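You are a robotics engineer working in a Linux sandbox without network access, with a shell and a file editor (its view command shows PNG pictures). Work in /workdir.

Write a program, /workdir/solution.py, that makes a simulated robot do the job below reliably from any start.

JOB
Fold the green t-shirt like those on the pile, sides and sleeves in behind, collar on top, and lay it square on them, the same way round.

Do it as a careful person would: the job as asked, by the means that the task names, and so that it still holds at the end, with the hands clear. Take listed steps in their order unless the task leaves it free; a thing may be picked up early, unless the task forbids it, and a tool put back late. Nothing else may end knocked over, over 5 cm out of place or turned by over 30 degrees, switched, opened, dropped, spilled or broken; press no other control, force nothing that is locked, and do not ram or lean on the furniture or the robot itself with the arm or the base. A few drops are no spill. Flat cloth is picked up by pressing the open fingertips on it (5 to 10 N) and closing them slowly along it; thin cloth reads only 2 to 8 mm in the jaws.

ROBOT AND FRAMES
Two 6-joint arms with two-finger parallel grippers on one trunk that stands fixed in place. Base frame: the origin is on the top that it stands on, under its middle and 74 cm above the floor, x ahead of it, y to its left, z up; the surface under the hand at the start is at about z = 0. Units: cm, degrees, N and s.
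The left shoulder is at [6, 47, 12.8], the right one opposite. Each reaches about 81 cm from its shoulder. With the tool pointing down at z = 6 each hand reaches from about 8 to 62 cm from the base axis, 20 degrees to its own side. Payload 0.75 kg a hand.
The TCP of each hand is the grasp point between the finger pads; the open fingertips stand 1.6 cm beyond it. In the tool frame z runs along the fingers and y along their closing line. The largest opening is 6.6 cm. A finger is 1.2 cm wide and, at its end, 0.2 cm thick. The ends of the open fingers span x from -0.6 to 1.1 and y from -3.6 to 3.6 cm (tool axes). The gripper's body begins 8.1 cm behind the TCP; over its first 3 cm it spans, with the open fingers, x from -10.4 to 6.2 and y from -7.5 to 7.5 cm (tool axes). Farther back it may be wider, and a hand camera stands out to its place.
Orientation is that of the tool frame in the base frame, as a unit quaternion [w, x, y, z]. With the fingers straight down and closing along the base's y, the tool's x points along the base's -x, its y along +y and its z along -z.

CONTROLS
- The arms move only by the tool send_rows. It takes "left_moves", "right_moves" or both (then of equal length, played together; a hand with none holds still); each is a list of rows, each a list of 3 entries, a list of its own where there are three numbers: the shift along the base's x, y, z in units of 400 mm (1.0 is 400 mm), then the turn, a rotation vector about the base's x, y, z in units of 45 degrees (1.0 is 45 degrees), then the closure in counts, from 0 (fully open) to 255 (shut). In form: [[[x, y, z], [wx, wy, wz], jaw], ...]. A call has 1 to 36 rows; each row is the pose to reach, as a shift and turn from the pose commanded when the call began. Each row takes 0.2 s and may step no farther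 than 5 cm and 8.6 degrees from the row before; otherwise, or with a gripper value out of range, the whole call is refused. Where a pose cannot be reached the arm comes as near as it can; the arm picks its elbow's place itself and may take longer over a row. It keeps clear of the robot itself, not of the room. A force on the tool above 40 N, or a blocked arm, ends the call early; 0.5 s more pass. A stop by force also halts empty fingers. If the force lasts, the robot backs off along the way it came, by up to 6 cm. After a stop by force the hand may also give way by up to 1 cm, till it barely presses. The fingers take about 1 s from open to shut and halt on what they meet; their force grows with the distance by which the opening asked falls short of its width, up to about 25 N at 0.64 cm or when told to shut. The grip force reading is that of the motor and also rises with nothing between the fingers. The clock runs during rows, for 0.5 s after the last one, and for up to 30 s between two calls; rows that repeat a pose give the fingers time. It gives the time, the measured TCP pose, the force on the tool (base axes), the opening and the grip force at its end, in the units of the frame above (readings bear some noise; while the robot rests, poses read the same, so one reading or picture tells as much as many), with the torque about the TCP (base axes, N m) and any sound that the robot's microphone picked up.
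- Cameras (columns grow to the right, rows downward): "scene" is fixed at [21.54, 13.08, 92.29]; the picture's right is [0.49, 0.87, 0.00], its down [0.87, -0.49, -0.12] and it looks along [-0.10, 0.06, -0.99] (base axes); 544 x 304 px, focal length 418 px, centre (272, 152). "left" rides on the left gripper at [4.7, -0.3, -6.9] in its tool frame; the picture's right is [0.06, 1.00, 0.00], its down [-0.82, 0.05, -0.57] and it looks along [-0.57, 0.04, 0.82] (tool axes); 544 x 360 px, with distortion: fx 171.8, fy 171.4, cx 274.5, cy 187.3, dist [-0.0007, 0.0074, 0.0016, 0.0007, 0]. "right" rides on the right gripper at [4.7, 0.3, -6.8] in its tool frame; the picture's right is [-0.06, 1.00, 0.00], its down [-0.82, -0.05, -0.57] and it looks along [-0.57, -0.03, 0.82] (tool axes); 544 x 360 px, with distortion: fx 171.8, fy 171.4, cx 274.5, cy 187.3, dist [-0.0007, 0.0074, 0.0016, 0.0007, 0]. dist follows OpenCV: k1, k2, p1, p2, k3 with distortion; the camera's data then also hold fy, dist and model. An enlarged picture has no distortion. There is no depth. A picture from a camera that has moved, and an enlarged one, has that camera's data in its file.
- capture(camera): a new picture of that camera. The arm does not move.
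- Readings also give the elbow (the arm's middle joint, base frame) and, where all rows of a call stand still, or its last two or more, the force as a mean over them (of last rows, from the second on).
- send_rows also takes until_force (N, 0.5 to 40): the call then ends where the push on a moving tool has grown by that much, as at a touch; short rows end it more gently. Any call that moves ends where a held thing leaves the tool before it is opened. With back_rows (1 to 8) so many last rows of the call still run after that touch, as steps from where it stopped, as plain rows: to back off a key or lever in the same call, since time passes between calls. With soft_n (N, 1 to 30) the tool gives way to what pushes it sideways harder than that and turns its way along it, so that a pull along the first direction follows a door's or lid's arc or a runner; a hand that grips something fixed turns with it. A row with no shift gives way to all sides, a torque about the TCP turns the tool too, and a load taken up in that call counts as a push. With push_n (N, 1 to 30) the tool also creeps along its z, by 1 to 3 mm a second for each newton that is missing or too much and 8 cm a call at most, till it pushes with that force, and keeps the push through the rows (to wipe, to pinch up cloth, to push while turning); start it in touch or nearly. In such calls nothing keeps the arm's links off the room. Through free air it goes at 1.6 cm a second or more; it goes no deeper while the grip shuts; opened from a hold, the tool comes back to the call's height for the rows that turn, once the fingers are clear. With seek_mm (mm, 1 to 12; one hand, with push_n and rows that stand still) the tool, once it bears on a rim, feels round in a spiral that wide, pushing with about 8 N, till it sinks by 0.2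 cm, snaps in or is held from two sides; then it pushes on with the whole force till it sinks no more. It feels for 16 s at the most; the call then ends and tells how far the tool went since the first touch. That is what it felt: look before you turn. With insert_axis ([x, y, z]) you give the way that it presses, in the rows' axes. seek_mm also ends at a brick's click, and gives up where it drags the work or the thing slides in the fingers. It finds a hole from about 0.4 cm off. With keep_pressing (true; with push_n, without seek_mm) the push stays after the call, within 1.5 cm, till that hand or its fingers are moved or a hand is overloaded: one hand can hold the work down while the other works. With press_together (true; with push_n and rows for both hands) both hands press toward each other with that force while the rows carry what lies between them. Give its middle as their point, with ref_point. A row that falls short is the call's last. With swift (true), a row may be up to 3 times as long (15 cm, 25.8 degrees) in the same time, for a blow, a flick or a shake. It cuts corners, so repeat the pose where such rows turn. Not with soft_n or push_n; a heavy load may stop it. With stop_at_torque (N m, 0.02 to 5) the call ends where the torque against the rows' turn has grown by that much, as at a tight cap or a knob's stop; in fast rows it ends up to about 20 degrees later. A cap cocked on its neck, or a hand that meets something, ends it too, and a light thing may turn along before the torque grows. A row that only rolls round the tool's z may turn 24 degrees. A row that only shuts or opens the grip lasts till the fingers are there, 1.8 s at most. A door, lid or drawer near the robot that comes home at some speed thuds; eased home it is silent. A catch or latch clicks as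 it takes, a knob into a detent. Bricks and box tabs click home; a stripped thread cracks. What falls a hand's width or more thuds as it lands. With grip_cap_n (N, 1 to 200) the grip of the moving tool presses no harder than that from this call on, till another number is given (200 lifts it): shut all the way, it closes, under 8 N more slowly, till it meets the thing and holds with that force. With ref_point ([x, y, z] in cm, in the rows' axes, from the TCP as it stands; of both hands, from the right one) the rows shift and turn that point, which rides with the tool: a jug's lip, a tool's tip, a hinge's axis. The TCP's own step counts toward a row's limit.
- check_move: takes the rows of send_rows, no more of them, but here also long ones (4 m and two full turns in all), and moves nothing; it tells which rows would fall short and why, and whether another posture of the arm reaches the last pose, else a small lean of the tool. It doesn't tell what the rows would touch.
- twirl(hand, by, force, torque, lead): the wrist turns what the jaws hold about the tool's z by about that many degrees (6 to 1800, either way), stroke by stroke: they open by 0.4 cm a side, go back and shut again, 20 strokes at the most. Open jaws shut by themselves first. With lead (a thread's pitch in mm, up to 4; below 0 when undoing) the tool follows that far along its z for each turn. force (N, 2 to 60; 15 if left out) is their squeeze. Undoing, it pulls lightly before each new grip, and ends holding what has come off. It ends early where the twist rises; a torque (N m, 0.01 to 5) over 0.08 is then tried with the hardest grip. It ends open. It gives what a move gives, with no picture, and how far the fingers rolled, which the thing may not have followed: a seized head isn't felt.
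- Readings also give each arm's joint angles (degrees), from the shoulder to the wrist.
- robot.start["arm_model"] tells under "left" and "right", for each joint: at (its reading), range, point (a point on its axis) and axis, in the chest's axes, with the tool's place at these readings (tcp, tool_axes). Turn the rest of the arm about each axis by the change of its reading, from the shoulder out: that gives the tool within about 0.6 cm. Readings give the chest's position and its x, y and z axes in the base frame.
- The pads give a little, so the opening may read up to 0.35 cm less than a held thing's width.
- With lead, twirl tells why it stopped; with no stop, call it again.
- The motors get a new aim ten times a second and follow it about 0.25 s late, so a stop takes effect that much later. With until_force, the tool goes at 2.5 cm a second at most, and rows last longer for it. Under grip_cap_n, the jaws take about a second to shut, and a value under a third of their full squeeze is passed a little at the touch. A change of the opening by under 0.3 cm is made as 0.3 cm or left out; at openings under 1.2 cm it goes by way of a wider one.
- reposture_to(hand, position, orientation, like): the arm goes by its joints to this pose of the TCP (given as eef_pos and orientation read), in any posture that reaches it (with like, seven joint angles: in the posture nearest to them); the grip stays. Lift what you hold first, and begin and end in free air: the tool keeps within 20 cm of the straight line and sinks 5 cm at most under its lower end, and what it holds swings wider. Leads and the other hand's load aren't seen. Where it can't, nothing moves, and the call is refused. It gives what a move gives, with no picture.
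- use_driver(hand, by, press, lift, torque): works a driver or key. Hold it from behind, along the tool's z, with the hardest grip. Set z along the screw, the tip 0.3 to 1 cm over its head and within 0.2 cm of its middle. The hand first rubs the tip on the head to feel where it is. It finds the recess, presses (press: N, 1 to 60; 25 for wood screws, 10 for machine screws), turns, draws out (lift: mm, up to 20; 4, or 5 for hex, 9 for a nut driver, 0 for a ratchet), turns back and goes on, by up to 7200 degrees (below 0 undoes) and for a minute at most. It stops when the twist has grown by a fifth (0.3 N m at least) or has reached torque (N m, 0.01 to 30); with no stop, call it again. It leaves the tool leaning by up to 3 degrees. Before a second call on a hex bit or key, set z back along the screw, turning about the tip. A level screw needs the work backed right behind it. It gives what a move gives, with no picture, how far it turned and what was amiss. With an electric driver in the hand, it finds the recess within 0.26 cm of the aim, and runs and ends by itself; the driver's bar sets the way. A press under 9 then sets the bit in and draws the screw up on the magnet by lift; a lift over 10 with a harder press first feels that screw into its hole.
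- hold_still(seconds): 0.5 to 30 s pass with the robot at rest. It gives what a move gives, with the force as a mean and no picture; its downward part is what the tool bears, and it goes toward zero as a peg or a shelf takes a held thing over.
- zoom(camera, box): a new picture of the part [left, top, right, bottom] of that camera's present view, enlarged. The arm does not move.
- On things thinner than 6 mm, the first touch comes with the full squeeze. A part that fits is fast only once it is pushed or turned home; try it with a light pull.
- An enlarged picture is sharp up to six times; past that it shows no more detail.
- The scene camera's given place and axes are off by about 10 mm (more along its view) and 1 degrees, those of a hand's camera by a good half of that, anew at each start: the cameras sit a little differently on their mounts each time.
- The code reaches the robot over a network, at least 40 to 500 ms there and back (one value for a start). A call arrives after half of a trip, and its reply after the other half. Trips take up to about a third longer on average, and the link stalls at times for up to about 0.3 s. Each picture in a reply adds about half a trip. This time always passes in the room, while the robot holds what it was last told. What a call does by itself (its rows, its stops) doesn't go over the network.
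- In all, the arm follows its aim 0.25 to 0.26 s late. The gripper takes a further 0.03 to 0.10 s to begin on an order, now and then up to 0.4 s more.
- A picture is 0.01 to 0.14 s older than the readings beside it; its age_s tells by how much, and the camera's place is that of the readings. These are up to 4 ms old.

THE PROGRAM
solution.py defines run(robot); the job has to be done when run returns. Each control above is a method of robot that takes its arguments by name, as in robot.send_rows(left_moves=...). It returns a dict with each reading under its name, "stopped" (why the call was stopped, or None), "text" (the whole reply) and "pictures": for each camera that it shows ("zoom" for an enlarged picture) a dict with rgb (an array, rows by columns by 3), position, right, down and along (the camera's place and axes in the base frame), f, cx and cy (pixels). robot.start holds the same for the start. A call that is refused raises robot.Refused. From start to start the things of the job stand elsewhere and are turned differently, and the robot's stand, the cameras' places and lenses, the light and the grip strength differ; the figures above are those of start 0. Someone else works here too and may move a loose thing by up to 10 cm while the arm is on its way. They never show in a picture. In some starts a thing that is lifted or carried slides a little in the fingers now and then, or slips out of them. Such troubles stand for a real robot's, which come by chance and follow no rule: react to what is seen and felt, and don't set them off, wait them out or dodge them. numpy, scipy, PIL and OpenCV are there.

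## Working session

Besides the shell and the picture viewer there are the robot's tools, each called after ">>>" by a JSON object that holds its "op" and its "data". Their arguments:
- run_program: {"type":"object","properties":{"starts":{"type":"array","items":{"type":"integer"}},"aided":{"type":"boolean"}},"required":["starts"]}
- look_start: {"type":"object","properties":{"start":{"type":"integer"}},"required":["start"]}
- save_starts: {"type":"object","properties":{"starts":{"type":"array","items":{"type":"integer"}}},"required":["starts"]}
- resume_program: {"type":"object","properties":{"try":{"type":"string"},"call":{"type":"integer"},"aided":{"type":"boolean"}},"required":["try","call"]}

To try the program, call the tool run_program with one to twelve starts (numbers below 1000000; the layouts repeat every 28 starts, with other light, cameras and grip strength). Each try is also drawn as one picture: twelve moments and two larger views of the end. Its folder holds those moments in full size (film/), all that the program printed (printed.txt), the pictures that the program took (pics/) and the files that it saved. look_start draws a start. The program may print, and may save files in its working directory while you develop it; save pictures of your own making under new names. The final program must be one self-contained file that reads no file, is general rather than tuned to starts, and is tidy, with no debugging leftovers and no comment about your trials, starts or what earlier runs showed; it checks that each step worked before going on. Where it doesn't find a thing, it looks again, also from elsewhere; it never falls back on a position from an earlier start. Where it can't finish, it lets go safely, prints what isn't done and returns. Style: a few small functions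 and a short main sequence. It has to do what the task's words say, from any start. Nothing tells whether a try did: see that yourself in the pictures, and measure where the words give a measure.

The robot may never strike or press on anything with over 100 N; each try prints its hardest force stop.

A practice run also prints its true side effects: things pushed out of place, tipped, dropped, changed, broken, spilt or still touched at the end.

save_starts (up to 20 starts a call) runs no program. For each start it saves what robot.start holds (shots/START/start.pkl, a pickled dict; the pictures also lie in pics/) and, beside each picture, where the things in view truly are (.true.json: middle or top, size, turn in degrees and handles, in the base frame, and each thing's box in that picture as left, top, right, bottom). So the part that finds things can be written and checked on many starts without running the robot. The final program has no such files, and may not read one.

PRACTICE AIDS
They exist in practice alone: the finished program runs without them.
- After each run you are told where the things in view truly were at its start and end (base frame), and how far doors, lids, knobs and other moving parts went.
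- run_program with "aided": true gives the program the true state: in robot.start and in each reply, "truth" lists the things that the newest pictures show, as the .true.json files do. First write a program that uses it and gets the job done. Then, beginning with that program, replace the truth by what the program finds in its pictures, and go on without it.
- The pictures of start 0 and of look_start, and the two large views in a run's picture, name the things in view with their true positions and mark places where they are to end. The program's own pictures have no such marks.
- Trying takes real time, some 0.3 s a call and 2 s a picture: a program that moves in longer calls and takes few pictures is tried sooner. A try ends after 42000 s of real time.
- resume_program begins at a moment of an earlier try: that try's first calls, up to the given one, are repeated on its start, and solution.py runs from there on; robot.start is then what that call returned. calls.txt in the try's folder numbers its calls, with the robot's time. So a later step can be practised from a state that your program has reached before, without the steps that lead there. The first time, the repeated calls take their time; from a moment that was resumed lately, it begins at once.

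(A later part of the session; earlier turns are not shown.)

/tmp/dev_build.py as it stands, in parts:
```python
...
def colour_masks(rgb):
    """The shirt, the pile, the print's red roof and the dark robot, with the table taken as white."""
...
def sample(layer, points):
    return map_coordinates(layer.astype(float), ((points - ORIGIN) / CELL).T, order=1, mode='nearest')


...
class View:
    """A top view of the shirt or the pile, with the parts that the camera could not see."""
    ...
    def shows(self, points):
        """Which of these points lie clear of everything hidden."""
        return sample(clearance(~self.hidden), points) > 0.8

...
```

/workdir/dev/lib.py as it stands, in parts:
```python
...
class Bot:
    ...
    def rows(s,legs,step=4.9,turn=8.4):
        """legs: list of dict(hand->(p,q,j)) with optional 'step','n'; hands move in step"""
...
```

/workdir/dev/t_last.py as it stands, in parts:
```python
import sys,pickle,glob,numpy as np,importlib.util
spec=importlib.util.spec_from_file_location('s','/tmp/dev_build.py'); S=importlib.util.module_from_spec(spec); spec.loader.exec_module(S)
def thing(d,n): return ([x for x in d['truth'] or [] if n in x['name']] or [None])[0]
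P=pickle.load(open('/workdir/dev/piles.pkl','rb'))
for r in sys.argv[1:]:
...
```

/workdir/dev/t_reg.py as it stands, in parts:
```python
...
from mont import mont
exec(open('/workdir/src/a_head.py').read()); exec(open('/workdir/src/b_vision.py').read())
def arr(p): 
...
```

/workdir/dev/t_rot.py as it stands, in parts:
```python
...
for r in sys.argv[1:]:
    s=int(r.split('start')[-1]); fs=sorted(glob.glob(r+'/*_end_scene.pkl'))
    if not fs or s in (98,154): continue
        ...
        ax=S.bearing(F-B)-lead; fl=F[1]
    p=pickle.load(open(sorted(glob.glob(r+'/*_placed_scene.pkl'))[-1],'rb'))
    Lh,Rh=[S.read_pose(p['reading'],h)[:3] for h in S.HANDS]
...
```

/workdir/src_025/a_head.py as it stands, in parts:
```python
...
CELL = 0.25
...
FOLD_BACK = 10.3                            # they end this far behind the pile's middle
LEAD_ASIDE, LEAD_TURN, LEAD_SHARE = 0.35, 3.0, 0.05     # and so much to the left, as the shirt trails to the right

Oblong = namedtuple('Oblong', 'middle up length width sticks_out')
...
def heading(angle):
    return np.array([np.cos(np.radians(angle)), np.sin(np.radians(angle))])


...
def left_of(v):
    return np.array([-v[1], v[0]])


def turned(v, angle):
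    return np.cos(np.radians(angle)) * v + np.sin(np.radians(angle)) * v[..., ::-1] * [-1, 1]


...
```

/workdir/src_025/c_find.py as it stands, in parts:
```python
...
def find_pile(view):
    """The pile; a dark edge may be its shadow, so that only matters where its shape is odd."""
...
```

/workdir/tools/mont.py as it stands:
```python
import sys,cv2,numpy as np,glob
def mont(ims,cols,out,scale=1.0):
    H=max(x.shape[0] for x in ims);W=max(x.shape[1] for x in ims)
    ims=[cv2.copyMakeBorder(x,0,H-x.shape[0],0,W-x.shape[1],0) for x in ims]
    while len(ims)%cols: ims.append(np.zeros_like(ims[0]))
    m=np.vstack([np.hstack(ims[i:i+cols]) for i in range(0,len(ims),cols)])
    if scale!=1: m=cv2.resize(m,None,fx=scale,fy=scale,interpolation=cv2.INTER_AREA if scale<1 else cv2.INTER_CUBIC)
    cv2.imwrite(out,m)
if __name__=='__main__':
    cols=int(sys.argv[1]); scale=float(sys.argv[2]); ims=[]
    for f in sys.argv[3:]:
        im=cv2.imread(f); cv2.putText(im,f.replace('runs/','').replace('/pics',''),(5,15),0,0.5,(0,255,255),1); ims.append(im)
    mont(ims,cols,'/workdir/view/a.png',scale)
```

```bash
cd /workdir; K=6 H=28 python3 dev/t_end.py view/p.png 6 ride runs/021_start{105,119,51,54,60,67,73,81,94} runs/022_start{122,126,154,52,56,57,61,78,82} >/dev/null 2>&1; grep -n "drawontopile" runs/022_start52/log.txt | cut -c1-330
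```

```text
150:#83 layonpile.drawontopile rows=4 t=131.2 real=184/5871 | l [20.6, -16.6, 15.6, -82.7, 7.6, -40.2] err=[0.0, 0.0, 0.5, -0.5, 0.4, -1.1] F=[-1.7, 4.6, -1.6] w=0.61 | r [23.5, -25.0, 15.6, 98.8, -24.8, -5.2] err=[0.3, -0.0, 0.2, -0.3, 0.2, -0.9] F=[2.9, 4.6, 0.0] w=0.49
153:#85 layonpile.drawontopile rows=4 t=132.7 real=96/5973 | l [11.8, -19.5, 15.6, -82.7, 7.6, -40.2] err=[-0.0, -0.1, 0.2, 0.1, 0.5, -0.1] F=[0.0, 6.5, -1.9] w=0.61 | r [14.7, -27.9, 15.6, 98.8, -24.8, -5.2] err=[0.1, -0.3, 0.2, 0.3, 0.6, 0.0] F=[1.4, 4.1, 0.6] w=0.49
157:#87 layonpile.drawontopile rows=4 t=135.6 real=154/6133 | l [6.3, -21.2, 9.0, -83.9, -0.6, -40.0] err=[0.6, -0.1, 0.6, 0.3, 0.7, -0.6] F=[0.3, -0.9, 1.1] w=0.61 | r [9.2, -29.6, 9.0, 97.2, -31.6, -3.7] err=[-0.0, -0.0, -0.3, -0.4, 1.1, 0.8] F=[0.3, 0.1, 2.3] w=0.49
159:#88 layonpile.drawontopile rows=1 t=136.4 real=50/6183 | l [4.7, -21.8, 6.9, -85.0, -5.3, -42.5] err=[0.3, -0.1, 0.2, 0.1, 0.4, -0.0] F=[1.2, 0.0, 1.7] w=0.61 | r [7.7, -30.1, 6.9, 96.3, -34.9, -4.3] err=[0.0, -0.1, -0.0, -0.3, -0.1, 0.3] F=[0.9, -0.1, 2.7] w=0.49
161:#89 layonpile.drawontopile rows=2 t=137.4 real=60/6243 | l [4.7, -21.8, 6.9, -84.7, -5.4, -41.8] err=[0.1, 0.1, -0.4, -0.0, -0.2, 0.1] F=[1.2, 5.7, 1.3] w=0.61 | r [7.7, -30.1, 6.9, 96.2, -35.4, -4.0] err=[-0.2, -0.1, -0.2, -0.0, 0.0, -0.2] F=[1.0, 0.6, 1.0] w=0.49
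164:#91 drawontopile.release rows=1 t=138.7 real=63/6311 | l [4.8, -21.7, 6.7, -84.7, -5.5, -41.8] err=[-0.5, 0.1, -0.2, -0.1, -0.4, 0.4] F=[0.4, 7.1, 0.7] w=3.0 | r [7.6, -30.2, 6.8, 96.1, -35.4, -4.1] err=[-0.1, 0.0, -0.1, 0.3, -0.1, -0.0] F=[-0.2, 0.5, 2.1] w=3.0
166:#92 drawontopile.release rows=2 t=139.7 real=42/6354 | l [5.5, -16.4, 13.1, -84.7, -5.5, -41.8] err=[-0.6, -0.1, -1.5, -0.2, -0.5, 1.2] F=[-0.1, -6.0, -0.3] w=3.0 | r [12.2, -29.6, 13.8, 96.1, -35.4, -4.1] err=[-0.4, -0.2, -0.6, -0.2, -1.4, -0.5] F=[0.3, 0.6, -1.9] w=3.0
168:#93 layonpile.drawontopile rows=13 t=143.0 real=122/6476 | l [30.0, 14.0, 26.0, -60.0, 0.0, 0.0] err=[0.2, -0.5, 0.3, 0.1, -0.4, -0.3] F=[2.0, -3.9, 0.6] w=3.0 | r [36.0, -38.0, 24.0, 40.0, 0.0, 0.0] err=[0.2, 0.5, -0.4, 0.9, -0.7, -0.4] F=[3.4, 1.1, 2.4] w=3.0
170:#94 drawontopile.park rows=10 t=147.0 real=164/6640 | l [30.0, 52.0, 22.0, -50.0, 0.0, 0.0] err=[-0.4, -0.1, 1.6, -0.3, 0.6, -1.1] F=[-0.4, -0.2, 1.6] w=6.61 | r [40.0, -47.0, 18.0, 0.0, 0.0, 0.0] err=[-0.1, 0.1, 0.5, 0.3, 0.6, -0.6] F=[0.9, 0.7, 1.9] w=6.61
```

View /workdir/view/p.png

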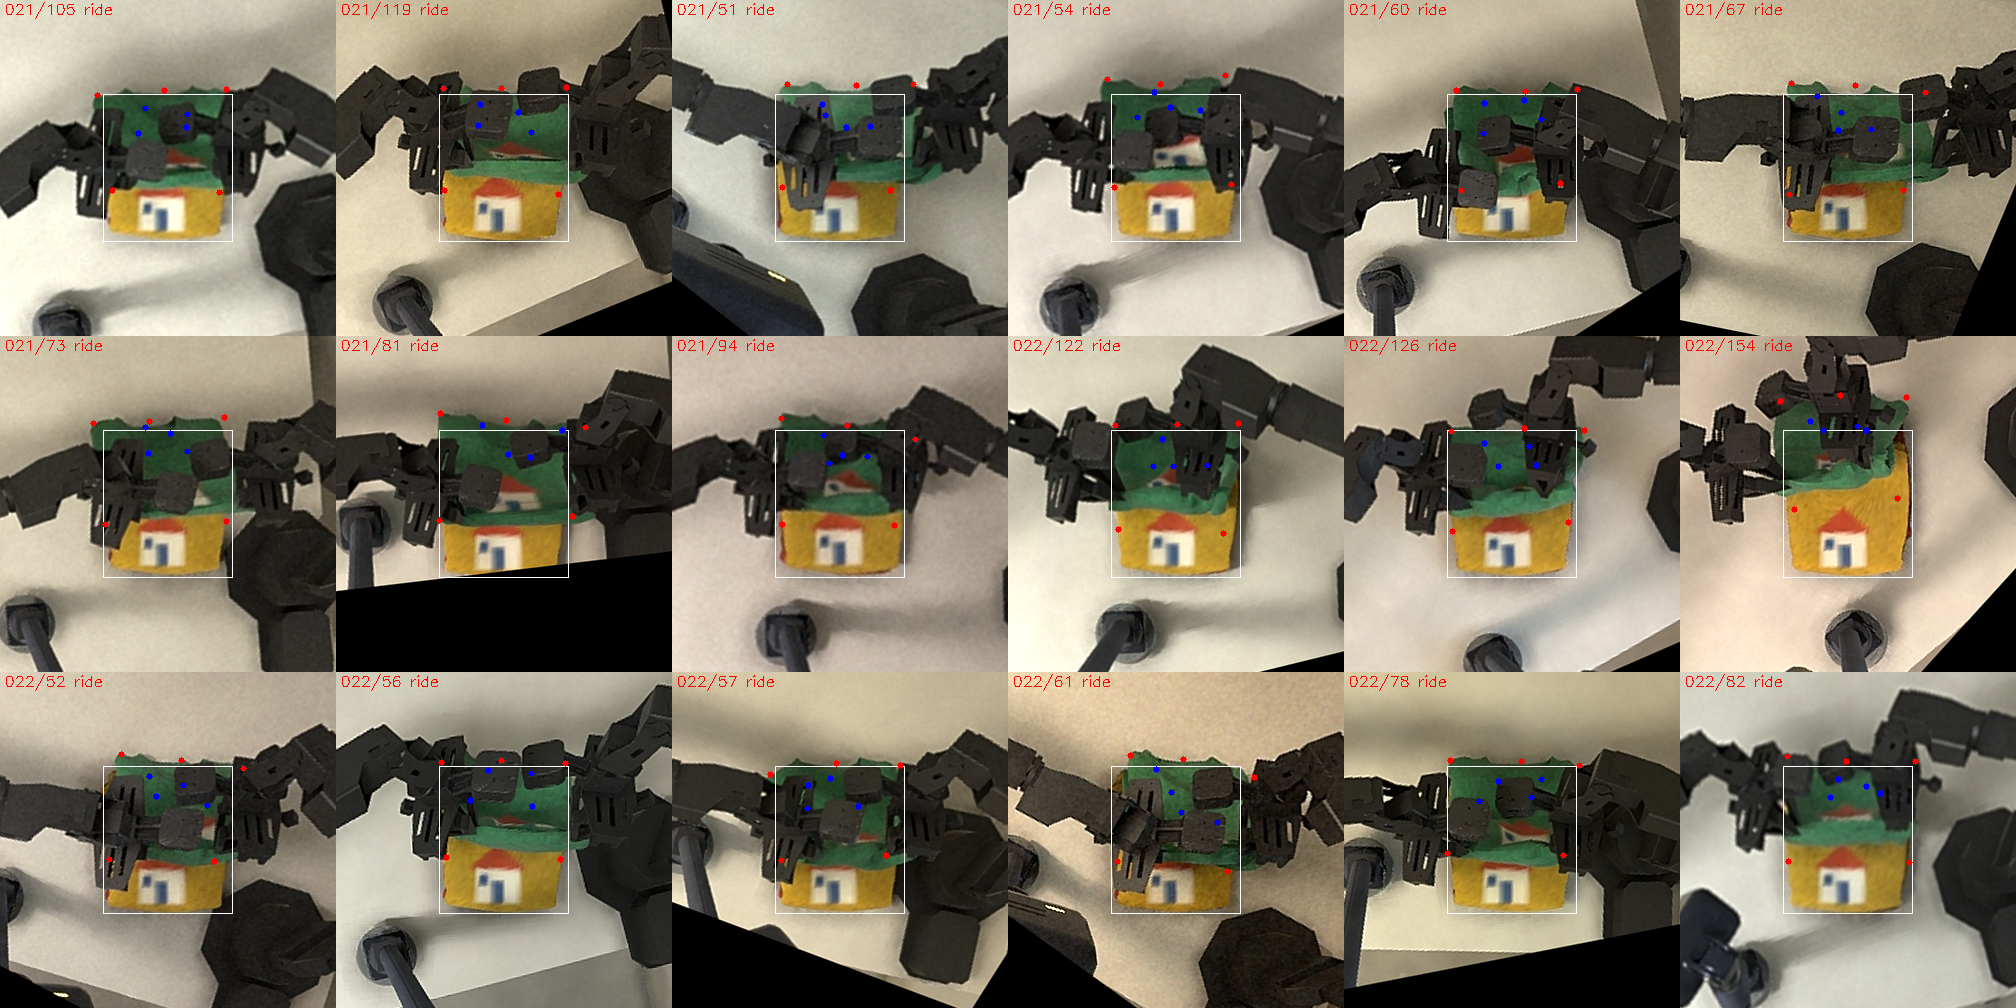

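```bash
cd /workdir; cat >> src/c_find.py <<'EOF'


def find_rim(view, pile):
    """How far the cloth reaches out from a pile's middle lines, to the front, left and right; nan where hidden."""
    steps, rim = np.arange(5, 19, CELL), []
    for out, way, span in (0, 90, (-7, 7)), (90, 0, (3, 9)), (-90, 0, (3, 9)):
        starts = pile.middle + np.outer(np.linspace(*span, 25), turned(pile.up, way))
        lines = starts[:, None] + np.outer(steps, turned(pile.up, out))
        last = ((sample(view.coloured, lines.reshape(-1, 2)) > 0.5).reshape(25, -1) * steps).argmax(1)
        rim.append(np.where(view.shows(lines[np.arange(25), last]) & (last > 0), steps[last], np.nan))
    return np.array(rim)


def find_overhang(view, pile, rim):
    """How far the shirt's collar end lies ahead of a pile's rim and to the left of it; nan where that is hidden."""
    front, left, right = [np.nanmedian(edge) if np.isfinite(edge).sum() > 6 else np.nan
                          for edge in find_rim(view, pile) - rim]
    find_overhang.last = front, left, right #DBG
    aside = [a for a in (left - SHOULDER_SPARE, SHOULDER_SPARE - right) if abs(a) < 6]
    return front, np.mean(aside) if aside else np.nan
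EOF
python3 - <<'EOF'
f='/workdir/src/a_head.py'; s=open(f).read()
s=s.replace('''LEAD_ASIDE, LEAD_TURN''','''COLLAR_SPARE, SHOULDER_SPARE = 0.4, 0.4     # a shirt that lies well overhangs the pile by so much
LEAD_ASIDE, LEAD_TURN''',1); open(f,'w').write(s)
EOF
./build.sh dev /tmp/dev_build.py; cat > dev/t_over.py <<'EOF'
import sys,pickle,glob,numpy as np,importlib.util
spec=importlib.util.spec_from_file_location('s','/tmp/dev_build.py'); S=importlib.util.module_from_spec(spec); spec.loader.exec_module(S)
def load(f):
    d=pickle.load(open(f,'rb')); p=dict(d['pic']); p.update(S.colour_masks(p['rgb'])); return d,p
def thing(d,n): return ([x for x in d['truth'] or [] if n in x['name']] or [None])[0]
P=pickle.load(open('/workdir/dev/piles.pkl','rb')); rows=[]
for r in sys.argv[1:]:
    s=int(r.split('start')[-1]); fb=sorted(glob.glob(r+'/*_layonpile_scene.pkl')+glob.glob(r+'/*layonpile.survey_scene.pkl'))
    fp=sorted(glob.glob(r+'/*_placed_scene.pkl')); fe=sorted(glob.glob(r+'/*_end_scene.pkl'))
    if not fb or not fp or not fe: continue
    d0,p0=load(fb[0]); before=S.View(p0,'pile',3.5); y=thing(d0,'yellow') or P.get(s%28)
    if not y: continue
    up=S.heading(y['yaw']+90); c=np.array(y['centre'][:2])
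    try: pile=S.find_pile(before)
    except S.Failed: pile=S.Oblong(c+[1,1],up,23.6,20.8,0)
    rim=S.find_rim(before,pile); line='%-9s'%r[5:].replace('_start','/')
    for f in fp[-1],fe[-1]:
        d,p=load(f); o=S.find_overhang(S.View(p,'shirt',5),pile,rim); line+=' | F %4.1f L %4.1f R %4.1f -> %4.1f'%(*S.find_overhang.last,o[1])
        if f==fp[-1]: first=o
    g=thing(d,'green'); loc=lambda q:np.array([(np.array(q[:2])-c)@up,(np.array(q[:2])-c)@S.left_of(up)])
    C=np.array([loc(q) for q in g['corners']]); n=loc(g['neck'])
    print(line,'| true neck %4.1f %4.1f corners mid %4.1f back %5.1f'%(*n,C[C[:,0]>0,1].mean(),C[C[:,0]<0,0].mean()), np.isfinite(rim).sum(1)); rows.append([*first,*n,C[C[:,0]>0,1].mean()])
A=np.array(rows); A=A[np.isfinite(A).all(1)&(abs(A[:,2]-11.5)<3)]
print(np.polyfit(A[:,0],A[:,2],1),np.std(A[:,2]-A[:,0]),np.polyfit(A[:,1],A[:,3],1),np.std(A[:,3]-A[:,1]),np.polyfit(A[:,1],A[:,4],1),np.std(A[:,4]-A[:,1]))
EOF
python3 dev/t_over.py runs/020_* runs/021_* runs/022_*
```

```text
1125 /tmp/dev_build.py
020/29    | F  0.0 L  2.0 R  nan ->  1.6 | F  0.2 L  2.0 R  nan ->  1.6 | true neck 11.5  1.9 corners mid  0.9 back -12.6 [25 25 17]
020/32    | F -0.5 L  2.0 R  nan ->  1.6 | F -0.5 L  2.0 R  nan ->  1.6 | true neck 10.6 -0.4 corners mid  0.1 back -12.5 [25 25  0]
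020/39    | F  0.0 L  0.2 R  nan -> -0.2 | F  0.0 L  0.2 R  nan -> -0.2 | true neck 11.4  0.5 corners mid -0.6 back -13.2 [25 25  0]
020/45    | F  nan L  nan R  nan ->  nan | F  nan L  nan R  nan ->  nan | true neck 10.8  3.0 corners mid  1.3 back -12.3 [0 0 0]
020/55    | F  0.0 L  0.2 R -0.2 ->  0.2 | F  0.0 L  0.2 R -0.2 ->  0.2 | true neck 11.4  1.7 corners mid  0.3 back -12.8 [25 25 25]
020/59    | F -0.5 L  0.5 R  nan ->  0.1 | F -0.2 L  0.5 R  nan ->  0.1 | true neck 10.7  1.0 corners mid  0.9 back -13.6 [25 25  9]
020/64    | F -0.5 L  0.5 R  nan ->  0.1 | F -0.2 L  0.5 R  1.8 -> -0.6 | true neck 10.5 -1.2 corners mid -2.2 back -13.3 [25 25 22]
020/66    | F  0.0 L  1.8 R  nan ->  1.4 | F  0.0 L  1.5 R  0.2 ->  0.6 | true neck 11.0 -0.2 corners mid -0.3 back -12.2 [25 25 25]
020/70    | F -0.1 L  0.8 R  nan ->  0.3 | F  0.0 L  0.8 R  1.5 -> -0.4 | true neck 10.9 -1.1 corners mid -1.4 back -12.9 [25 25 25]
020/77    | F -0.5 L  2.6 R  nan ->  2.2 | F -0.2 L  2.5 R -0.5 ->  1.5 | true neck 10.5  1.2 corners mid  0.5 back -13.1 [25 25 25]
020/91    | F -0.8 L -1.0 R  0.5 -> -0.8 | F -0.5 L -0.5 R  0.2 -> -0.4 | true neck 10.2 -1.0 corners mid -1.7 back -13.8 [25 25 25]
021/105   | F  0.2 L  2.0 R  0.2 ->  0.9 | F  0.2 L  2.0 R  0.2 ->  0.9 | true neck 11.5  0.6 corners mid  0.8 back -12.8 [25 25 25]
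021/119   | F  0.8 L  0.5 R  nan ->  0.1 | F  0.8 L  0.5 R  0.8 -> -0.1 | true neck 12.0  0.4 corners mid -0.2 back -12.5 [25 25 23]
021/51    | F  0.0 L -1.2 R  1.5 -> -1.4 | F  0.0 L -1.2 R  1.5 -> -1.4 | true neck 11.7 -2.1 corners mid -1.8 back -11.9 [25 25 25]
021/54    | F  0.8 L  2.2 R -2.5 ->  2.4 | F  0.8 L  2.0 R -2.8 ->  2.4 | true neck 11.7  2.8 corners mid  1.7 back -11.1 [25 25 25]
021/60    | F  0.2 L  1.0 R  nan ->  0.6 | F  0.2 L  0.8 R  1.1 -> -0.2 | true neck 11.5 -2.1 corners mid -0.7 back -12.5 [25 25 17]
021/67    | F  1.0 L  0.2 R  2.0 -> -0.9 | F  1.0 L  0.2 R  1.5 -> -0.6 | true neck 12.3 -0.8 corners mid -1.3 back -11.7 [25 25 25]
021/73    | F  0.5 L  1.5 R  0.1 ->  0.7 | F  0.5 L  1.5 R  0.0 ->  0.8 | true neck 11.6  2.4 corners mid  1.0 back -11.8 [25 25 25]
021/83    | F  0.0 L  0.2 R  0.5 -> -0.1 | F  0.0 L  0.2 R  0.5 -> -0.1 | true neck 11.3 -0.1 corners mid  0.1 back -12.0 [25 25 25]
021/92    | F  2.0 L  0.2 R -0.2 ->  0.2 | F  2.0 L  0.5 R -0.2 ->  0.4 | true neck 13.4 -0.3 corners mid  0.2 back -11.8 [25 25 25]
021/94    | F  0.5 L  0.2 R  nan -> -0.2 | F  0.8 L  0.2 R  1.0 -> -0.4 | true neck 11.4 -2.0 corners mid -1.3 back -12.2 [25 25 25]
021/98    | F  1.2 L  nan R  nan ->  nan | F  1.0 L -2.0 R  3.8 -> -2.9 | true neck 13.9 -3.3 corners mid  0.1 back  -4.5 [25 25 25]
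022/122   | F  1.0 L  0.2 R  nan -> -0.2 | F  1.0 L  0.0 R  nan -> -0.4 | true neck 12.3 -0.7 corners mid -0.7 back -11.9 [25 25 23]
022/126   | F  0.2 L  0.5 R  nan ->  0.1 | F  0.2 L  0.5 R  1.2 -> -0.4 | true neck 11.3 -1.6 corners mid -0.7 back -12.3 [25 25 25]
022/154   | F -4.2 L  0.4 R  nan -> -0.0 | F -4.5 L  0.4 R -1.5 ->  0.9 | true neck  7.1 -0.6 corners mid -1.3 back -16.5 [25 25 25]
022/52    | F  0.2 L -2.0 R  nan -> -2.4 | F  0.5 L -2.0 R  1.0 -> -1.5 | true neck 11.3 -2.8 corners mid -2.6 back -12.0 [25 25 25]
022/56    | F  0.8 L  nan R  1.2 -> -0.8 | F  0.8 L  0.0 R  1.0 -> -0.5 | true neck 11.8  0.2 corners mid -0.3 back -11.5 [25 25 25]
022/57    | F -0.2 L  nan R  0.5 -> -0.1 | F -0.2 L  1.8 R -0.2 ->  1.0 | true neck 11.0  0.0 corners mid  0.3 back -11.8 [25 25 25]
022/61    | F -1.8 L -1.1 R  0.4 -> -0.8 | F -2.0 L -1.2 R  1.0 -> -1.1 | true neck  9.3 -0.6 corners mid -2.2 back -13.9 [25 25 25]
022/78    | F  1.0 L -0.6 R  nan -> -1.0 | F  1.0 L -0.5 R  nan -> -0.9 | true neck 12.4 -2.5 corners mid -1.3 back -11.6 [25 25  2]
022/79    | F  0.2 L -1.0 R  0.5 -> -0.8 | F  0.5 L -0.8 R  0.8 -> -0.8 | true neck 12.0 -1.7 corners mid -1.2 back -11.9 [25 25 25]
022/82    | F  0.8 L  1.0 R  nan ->  0.6 | F  0.5 L  1.0 R  0.0 ->  0.5 | true neck 11.8  0.9 corners mid  0.1 back -12.4 [25 25 25]
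022/95    | F  0.8 L -1.0 R  0.8 -> -0.9 | F  0.8 L -1.0 R  0.8 -> -0.9 | true neck 12.0 -0.3 corners mid -1.3 back -12.0 [25 25 25]
[ 1.08552989 11.18526313] 0.21061574519592424 [ 0.90992433 -0.34796548] 1.0603868579529667 [ 0.77865777 -0.56410347] 0.7381086963957153
```

```bash
cd /workdir; cat > /tmp/o2.py <<'EOF'
import sys,pickle,glob,numpy as np,importlib.util,itertools
spec=importlib.util.spec_from_file_location('s','/tmp/dev_build.py'); S=importlib.util.module_from_spec(spec); spec.loader.exec_module(S)
from types import SimpleNamespace
def load(f):
    d=pickle.load(open(f,'rb')); p=dict(d['pic']); p.update(S.colour_masks(p['rgb'])); return d,p
def thing(d,n): return ([x for x in d['truth'] or [] if n in x['name']] or [None])[0]
P=pickle.load(open('/workdir/dev/piles.pkl','rb')); data=[]
for r in sorted(glob.glob('/workdir/runs/02[012]_*')):
    s=int(r.split('start')[-1]); fb=sorted(glob.glob(r+'/*_layonpile_scene.pkl')+glob.glob(r+'/*layonpile.survey_scene.pkl'))
    fp=sorted(glob.glob(r+'/*_placed_scene.pkl'))
    if not fb or not fp or s in (98,154): continue
    d0,p0=load(fb[0]); before=S.View(p0,'pile',3.5); y=thing(d0,'yellow') or P.get(s%28)
    if not y: continue
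    up=S.heading(y['yaw']+90); c=np.array(y['centre'][:2])
    try: pile=S.find_pile(before)
    except S.Failed: pile=S.Oblong(c+[1,1],up,23.6,20.8,0)
    d,p=load(fp[-1]); g=thing(d,'green'); loc=lambda q:np.array([(np.array(q[:2])-c)@up,(np.array(q[:2])-c)@S.left_of(up)])
    C=np.array([loc(q) for q in g['corners']]); F=C[C[:,0]>0]; n=loc(g['neck'])
    data.append((r[14:],before,pile,{z:S.View(p,'shirt',z) for z in (4,4.5,5)},F[:,1].max()-10.75,-F[:,1].min()-10.75,n))
def rim(view,pile,band,q):
    steps,res=np.arange(5,19,.25),[]
    for out,way,span in (0,90,(-7,7)),(90,0,band),(-90,0,band):
        starts=pile.middle+np.outer(np.linspace(*span,25),S.turned(pile.up,way)); lines=starts[:,None]+np.outer(steps,S.turned(pile.up,out))
        last=((S.sample(view.coloured,lines.reshape(-1,2))>.5).reshape(25,-1)*steps).argmax(1)
        seen=steps[last][view.shows(lines[np.arange(25),last])&(last>(0 if out==0 else 6))]
        res.append(np.percentile(seen,q if out else 50) if len(seen)>4 else np.nan)
    return np.array(res)
for z,band,q in itertools.product((4,4.5,5),((3,9),(5,9.5),(6,10),(7,10.5)),(50,75)):
    rows=[]
    for name,before,pile,V,L,R,n in data:
        a=rim(before,pile,(3,9),50); a[1:]=np.where(np.isnan(a[1:]),pile.width-a[:0:-1],a[1:])
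        o=rim(V[z],pile,band,q)-a; rows.append([*o,L,R,*n])
    A=np.array(rows); eL=A[:,1]-A[:,3]; eR=A[:,2]-A[:,4]
    sp=np.nanmean((A[:,1]+A[:,2])/2)
    import warnings; warnings.simplefilter('ignore')
    est=np.nanmean([A[:,1]-sp,sp-A[:,2]],0); t=(A[:,3]-A[:,4])/2
    print(z,band,q,'nL %d nR %d'%(np.isfinite(eL).sum(),np.isfinite(eR).sum()),'L err %.2f %.2f R err %.2f %.2f spare %.2f | est-true %.2f %.2f slope %.2f'%(np.nanmean(eL),np.nanstd(eL),np.nanmean(eR),np.nanstd(eR),sp,np.nanmean(est-t),np.nanstd(est-t),np.polyfit(est[np.isfinite(est)],t[np.isfinite(est)],1)[0]),'front %.2f'%np.nanmean(A[:,5]-A[:,0]))
print('true L,R mean',A[:,3].mean(),A[:,4].mean(),'sd t',t.std(), 'half width sd',((A[:,3]+A[:,4])/2).std())
EOF
python3 /tmp/o2.py
```

```text
4 (3, 9) 50 nL 29 nR 16 L err 0.82 0.73 R err 0.43 0.53 spare 0.31 | est-true 0.44 0.77 slope 0.71 front 10.90
4 (3, 9) 75 nL 29 nR 16 L err 0.97 0.72 R err 0.55 0.49 spare 0.43 | est-true 0.46 0.78 slope 0.71 front 10.90
4 (5, 9.5) 50 nL 29 nR 17 L err 0.82 0.68 R err 0.39 0.57 spare 0.35 | est-true 0.40 0.72 slope 0.76 front 10.90
4 (5, 9.5) 75 nL 29 nR 17 L err 0.96 0.71 R err 0.53 0.52 spare 0.48 | est-true 0.40 0.72 slope 0.76 front 10.90
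4 (6, 10) 50 nL 30 nR 18 L err 0.63 0.65 R err 0.42 0.62 spare 0.31 | est-true 0.29 0.70 slope 0.80 front 10.90
4 (6, 10) 75 nL 30 nR 18 L err 0.90 0.70 R err 0.54 0.53 spare 0.48 | est-true 0.38 0.72 slope 0.76 front 10.90
4 (7, 10.5) 50 nL 30 nR 19 L err 0.58 0.67 R err 0.34 0.72 spare 0.24 | est-true 0.30 0.74 slope 0.76 front 10.90
4 (7, 10.5) 75 nL 30 nR 19 L err 0.74 0.63 R err 0.50 0.56 spare 0.41 | est-true 0.29 0.68 slope 0.81 front 10.90
4.5 (3, 9) 50 nL 29 nR 16 L err 0.90 0.71 R err 0.24 0.48 spare 0.27 | est-true 0.55 0.75 slope 0.75 front 11.05
4.5 (3, 9) 75 nL 29 nR 16 L err 1.00 0.71 R err 0.31 0.47 spare 0.36 | est-true 0.57 0.74 slope 0.76 front 11.05
4.5 (5, 9.5) 50 nL 30 nR 17 L err 0.83 0.63 R err 0.25 0.53 spare 0.32 | est-true 0.47 0.67 slope 0.82 front 11.05
4.5 (5, 9.5) 75 nL 30 nR 17 L err 0.98 0.70 R err 0.30 0.50 spare 0.42 | est-true 0.52 0.68 slope 0.81 front 11.05
4.5 (6, 10) 50 nL 30 nR 18 L err 0.71 0.55 R err 0.23 0.59 spare 0.27 | est-true 0.39 0.63 slope 0.88 front 11.05
4.5 (6, 10) 75 nL 30 nR 18 L err 0.92 0.69 R err 0.35 0.55 spare 0.40 | est-true 0.48 0.70 slope 0.80 front 11.05
4.5 (7, 10.5) 50 nL 30 nR 19 L err 0.59 0.61 R err 0.17 0.68 spare 0.17 | est-true 0.38 0.70 slope 0.81 front 11.05
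4.5 (7, 10.5) 75 nL 30 nR 19 L err 0.81 0.61 R err 0.31 0.56 spare 0.38 | est-true 0.39 0.66 slope 0.88 front 11.05
5 (3, 9) 50 nL 29 nR 16 L err 0.95 0.71 R err 0.00 0.53 spare 0.19 | est-true 0.69 0.74 slope 0.79 front 11.23
5 (3, 9) 75 nL 29 nR 16 L err 1.08 0.69 R err 0.10 0.48 spare 0.31 | est-true 0.69 0.71 slope 0.80 front 11.23
5 (5, 9.5) 50 nL 30 nR 18 L err 0.84 0.60 R err 0.00 0.56 spare 0.22 | est-true 0.58 0.64 slope 0.89 front 11.23
5 (5, 9.5) 75 nL 30 nR 18 L err 1.04 0.68 R err 0.16 0.52 spare 0.39 | est-true 0.61 0.67 slope 0.85 front 11.23
5 (6, 10) 50 nL 30 nR 18 L err 0.77 0.54 R err -0.02 0.59 spare 0.19 | est-true 0.53 0.61 slope 0.96 front 11.23
5 (6, 10) 75 nL 30 nR 18 L err 0.97 0.64 R err 0.12 0.55 spare 0.35 | est-true 0.58 0.65 slope 0.90 front 11.23
5 (7, 10.5) 50 nL 30 nR 21 L err 0.61 0.49 R err -0.36 1.13 spare 0.03 | est-true 0.54 0.70 slope 0.83 front 11.23
5 (7, 10.5) 75 nL 30 nR 21 L err 0.85 0.60 R err -0.19 1.02 spare 0.25 | est-true 0.55 0.70 slope 0.88 front 11.23
true L,R mean -0.45863192961046967 0.3488038664465019 sd t 1.0937592299198753 half width sd 0.5200514085614973
```

```bash
cd /workdir; ls; ls src dev; cat build.sh; cat src/a_head.py
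```

```text
__pycache__
build.sh
dev
pics
runs
shots
solution.py
src
src_012
src_015
src_016
src_017
src_018
src_019
src_020
src_021
src_022
src_023
src_024
src_025
start0
tools
view
dev:
__pycache__
dry.py
fitbase.py
fitbase2.py
fitbase3.py
lib.py
mock.py
mock8.py
mock9.py
piles.pkl
solution009.py
t_base.py
t_crab.py
t_end.py
t_err.py
t_final.py
t_find.py
t_flaps.py
t_hem.py
t_hem2.py
t_j.py
t_last.py
t_over.py
t_push.py
t_reg.py
t_reg2.py
t_reg3.py
t_roll.py
t_rot.py
t_seq.py
t_skew.py
t_stat.py
t_strip.py
t_strips.py
t_tip.py
t_track.py
t_width.py
vis.py

src:
a_head.py
b_vision.py
c_find.py
d_motion.py
e_steps.py
y_variants.py
z_dbg.py
#!/bin/bash
# ./build.sh dev | final
cd /workdir
if [ "$1" = final ]; then cat src/[a-e]_*.py | grep -v '#DBG' > ${2:-solution.py}; else cat src/[a-z]_*.py > ${2:-solution.py}; fi
python3 -m py_compile ${2:-solution.py} && wc -l ${2:-solution.py}
"""Fold the heaped green t-shirt like those on the pile and lay it square on them.

The shirt is hung by a sleeve, spread front up between that sleeve and the opposite hem,
hung by one side and laid in an S so that both sides end up behind, and then taken by its
middle and drawn onto the pile, which rolls the hem half under.
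"""
import re
from collections import namedtuple
from contextlib import suppress

import cv2
import numpy as np
from scipy.ndimage import map_coordinates
from scipy.optimize import least_squares
from scipy.spatial.transform import Rotation

# the robot and its room (cm, degrees)
HANDS = ('left', 'right')
SHOULDER = {'left': np.array([6, 47, 12.8]), 'right': np.array([6, -47, 12.8])}
UPPER_ARM, FOREARM, HAND_LENGTH, TCP_TO_TIPS = 30.59, 30.0, 21.57, 1.6
ARM_SAG, SHOULDER_LAG = 4.7e-4, 0.017       # droop for the reach squared, and for the reach
DOWN = Rotation.from_matrix(np.diag([-1., 1, -1]))
FINGERTIP = np.array([0.72, 0.12, 0])       # corner of a shut fingertip that its camera sees
FULL_OPENING = 6.6
HAND_BALLS = np.array([[0, -2, -6.5, 2.2], [0, 2, -6.5, 2.2], [0, -5, -11, 2.8], [0, 5, -11, 2.8], [0, 0, -11, 3],
                       [-8, 0, -11.6, 3], [-4, 0, -12, 2.2], [4.7, 0, -8.8, 2], [0, 0, -16, 3.4]])
ARM_RADII = np.array([3.8, 3.2, 3.2, 3.2, 3.2, 3.5, 4.5])     # from the wrist to the elbow
WALL_X, WALL_Y, POST_RADIUS, MARGIN = 56.5, -62.5, 1.5, 2.2
BASE_RADIUS, BASE_TOP, SHOULDER_RADIUS, SHOULDER_TOP = 9.5, 6.8, 4.8, 11
PARK = {'left': np.array([30, 52, 22, -50, 0, 0.]), 'right': np.array([40, -47, 18, 0, 0, 0.])}

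# top views of the table
CELL = 0.25
ORIGIN = np.array([-18., -56.])
GRID = ORIGIN + CELL * np.dstack(np.mgrid[:320, :500])

# the shirt and its folds
PILE_TOP, FRICTION = 4.1, 0.6
SHIRT_LENGTH, PRINT_AT, FOLD_AT = 46.7, 16.85, 24.0     # from the collar to the hem, the print and the cross fold
NARROW, WIDE = 4.4, 5.5                     # openings that gather one ply of the shirt, and two
HEM_FLAP, SHOULDER_FLAP = 8.2, 5.2          # how far the side fold is from the hem's corner and from the neck
DIAGONAL, SIDE = 47.0, 43.2                 # spans of the hands, from the hem to the sleeve and to the shoulder
WIDTH = {'left': 22.7, 'right': 19.8}       # cloth between the side folds, at the shoulders and the hem
SLEEVE_OUT, SLEEVE_SPREAD = 13, (14, 32)    # how far a sleeve sticks out of a heap, and where it is let go
STRIP_BEARING, STRIP_X, STRIP_Y = 6, 10.5, 4            # how and where the strip is laid down
ROUNDS = 2                                  # attempts at the strip

# the way onto the pile
INSET, SLACK = 2.3, 0.5                     # the strip is held so far from its edges, and so loosely
RIDGE = 1.3                                 # cloth that a pinch leaves gathered on either side
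HANG = SHIRT_LENGTH - FOLD_AT - WIDE / 2    # from the fingertips to the hem
LOW, RIDE, DROP = 13.0, 11.5, 2.8           # their height over the table, over the pile, and where they let go
PEEL_X, LEFT_REACH = (43, 48.5), 77.5       # how far out the held strip goes
CURL, CRAB = 4.5, 18                        # the hands go so far back over the hem, and slide so much backward
FOLD_BACK = 10.3                            # they end this far behind the pile's middle
COLLAR_SPARE, SHOULDER_SPARE = 0.4, 0.4     # a shirt that lies well overhangs the pile by so much
LEAD_ASIDE, LEAD_TURN, LEAD_SHARE = 0.35, 3.0, 0.05     # and so much to the left, as the shirt trails to the right

Oblong = namedtuple('Oblong', 'middle up length width sticks_out')


class Failed(Exception):
    """A step did not work."""


class Hidden(Failed):
    """A picture does not show what is wanted."""


# ---------------------------------------------------------------- geometry

def unit(v):
    return np.asarray(v, float) / np.linalg.norm(v)


def heading(angle):
    return np.array([np.cos(np.radians(angle)), np.sin(np.radians(angle))])


def bearing(v):
    return np.degrees(np.arctan2(v[1], v[0]))


def wrap(angle, period=360):
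    return (angle + period / 2) % period - period / 2


def left_of(v):
    return np.array([-v[1], v[0]])


def turned(v, angle):
    return np.cos(np.radians(angle)) * v + np.sin(np.radians(angle)) * v[..., ::-1] * [-1, 1]


def pose(xy, z, yaw, lean=0, towards=0):
    """The fingertips' x, y, z, the turn about the vertical, and the lean of the fingers towards x and y."""
    return np.r_[xy[:2], z, yaw, lean * heading(towards)]


def rotation(p):
    p = np.asarray(p, float)
    lean = np.stack([p[..., 5], -p[..., 4], 0 * p[..., 3]], -1)
    return (Rotation.from_rotvec(lean, degrees=True)
            * Rotation.from_rotvec(p[..., 3:4] * [0, 0, 1], degrees=True) * DOWN)


def read_pose(reply, hand, near_yaw=0):
    turn = Rotation.from_quat(np.roll(reply[hand + '_orientation'], -1))
    fingers = turn.apply([0, 0, 1])
    tips = reply[hand + '_eef_pos'] + TCP_TO_TIPS * fingers
    p = pose(tips, tips[2], 0, np.degrees(np.arccos(np.clip(-fingers[2], -1, 1))), bearing(fingers))
    p[3] = near_yaw + wrap(bearing((rotation(p).inv() * turn).apply([1, 0, 0])) * -1 - near_yaw)
    return p


def shifted(p, xy=(0, 0), z=0):
    return p + np.r_[xy, z, 0, 0, 0]


def posture(hand, p):
    """The tool's axes, the wrist's place and distance from the shoulder, and the angle at which the upper arm rises."""
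    turn = rotation(p).as_matrix()
    wrist = p[:3] - SHOULDER[hand] - HAND_LENGTH * turn[:, 2]
    span = np.linalg.norm(wrist)
    corner = (UPPER_ARM ** 2 + span ** 2 - FOREARM ** 2) / (2 * UPPER_ARM * span)
    return turn, wrist, span, np.arcsin(wrist[2] / span) + np.arccos(min(corner, 1))


def arm_shape(hand, p):
    """Balls (x, y, z, radius) that cover a hand and its forearm, and how far the joints are past their limits."""
    turn, wrist, span, rise = posture(hand, p)
    elbow = UPPER_ARM * np.r_[np.cos(rise) * unit(wrist[:2]), np.sin(rise)]
    bend = np.degrees(np.arccos(np.clip(unit(wrist - elbow) @ turn[:, 2], -1, 1)))
    forearm = SHOULDER[hand] + np.linspace(wrist, elbow, len(ARM_RADII))
    centres = np.vstack([p[:3] + HAND_BALLS[:, :3] @ turn.T, forearm])
    return (np.column_stack([centres, np.r_[HAND_BALLS[:, 3], ARM_RADII]]),
            [span - 59, 13 - np.hypot(*wrist[:2]), (bend - 121) / 4, (13 - np.degrees(rise)) / 4])


def strain(poses):
    """By how many cm these poses are out of reach or too near the table, walls, robot or each other."""
    faults, arms = [], []
    for hand, p in poses.items():
        balls, limits = arm_shape(hand, p)
        x, y, z, radius = balls.T
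        out = np.linalg.norm(balls[:, :2] - SHOULDER[hand][:2], axis=1)
        gaps = np.array([np.hypot(x, y) - POST_RADIUS, np.hypot(out, np.maximum(z - SHOULDER_TOP, 0)) - SHOULDER_RADIUS,
                         np.hypot(np.maximum(out - BASE_RADIUS, 0), np.maximum(z - BASE_TOP, 0))])
        faults += [limits, x + radius - WALL_X, WALL_Y + radius - y, np.clip(1.4 * p[2], p[2], 7.5) + radius - z,
                   MARGIN + radius - gaps.min(0)]
        arms.append(balls)
    if len(arms) == 2:
        one, other = arms[0][:, None], arms[1]
        faults.append((one[..., 3] + other[:, 3] + MARGIN - np.linalg.norm((one - other)[..., :3], axis=2)).ravel())
    return np.maximum(np.concatenate(faults), 0)


def cleared(wanted, others=(), change=None):
    """The wanted poses, turned and leant just enough to be free of strain, and that change of their angles."""
    def changed(angles):
        return {h: wanted[h] + np.r_[0, 0, 0, a] for h, a in zip(wanted, angles.reshape(-1, 3))}

    def cost(angles):
        return np.r_[angles / give, 4 * strain(dict(others, **changed(angles)))]

    give = np.tile([18, 30, 30], len(wanted))
    start = 0 * give if change is None else change      # a full turn is added, as the solver's steps are relative
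    fit = least_squares(lambda a: cost(a - 360), start + 360, method='lm', x_scale=give, xtol=2e-4, ftol=1e-4)
    return changed(fit.x - 360), fit.x - 360
```

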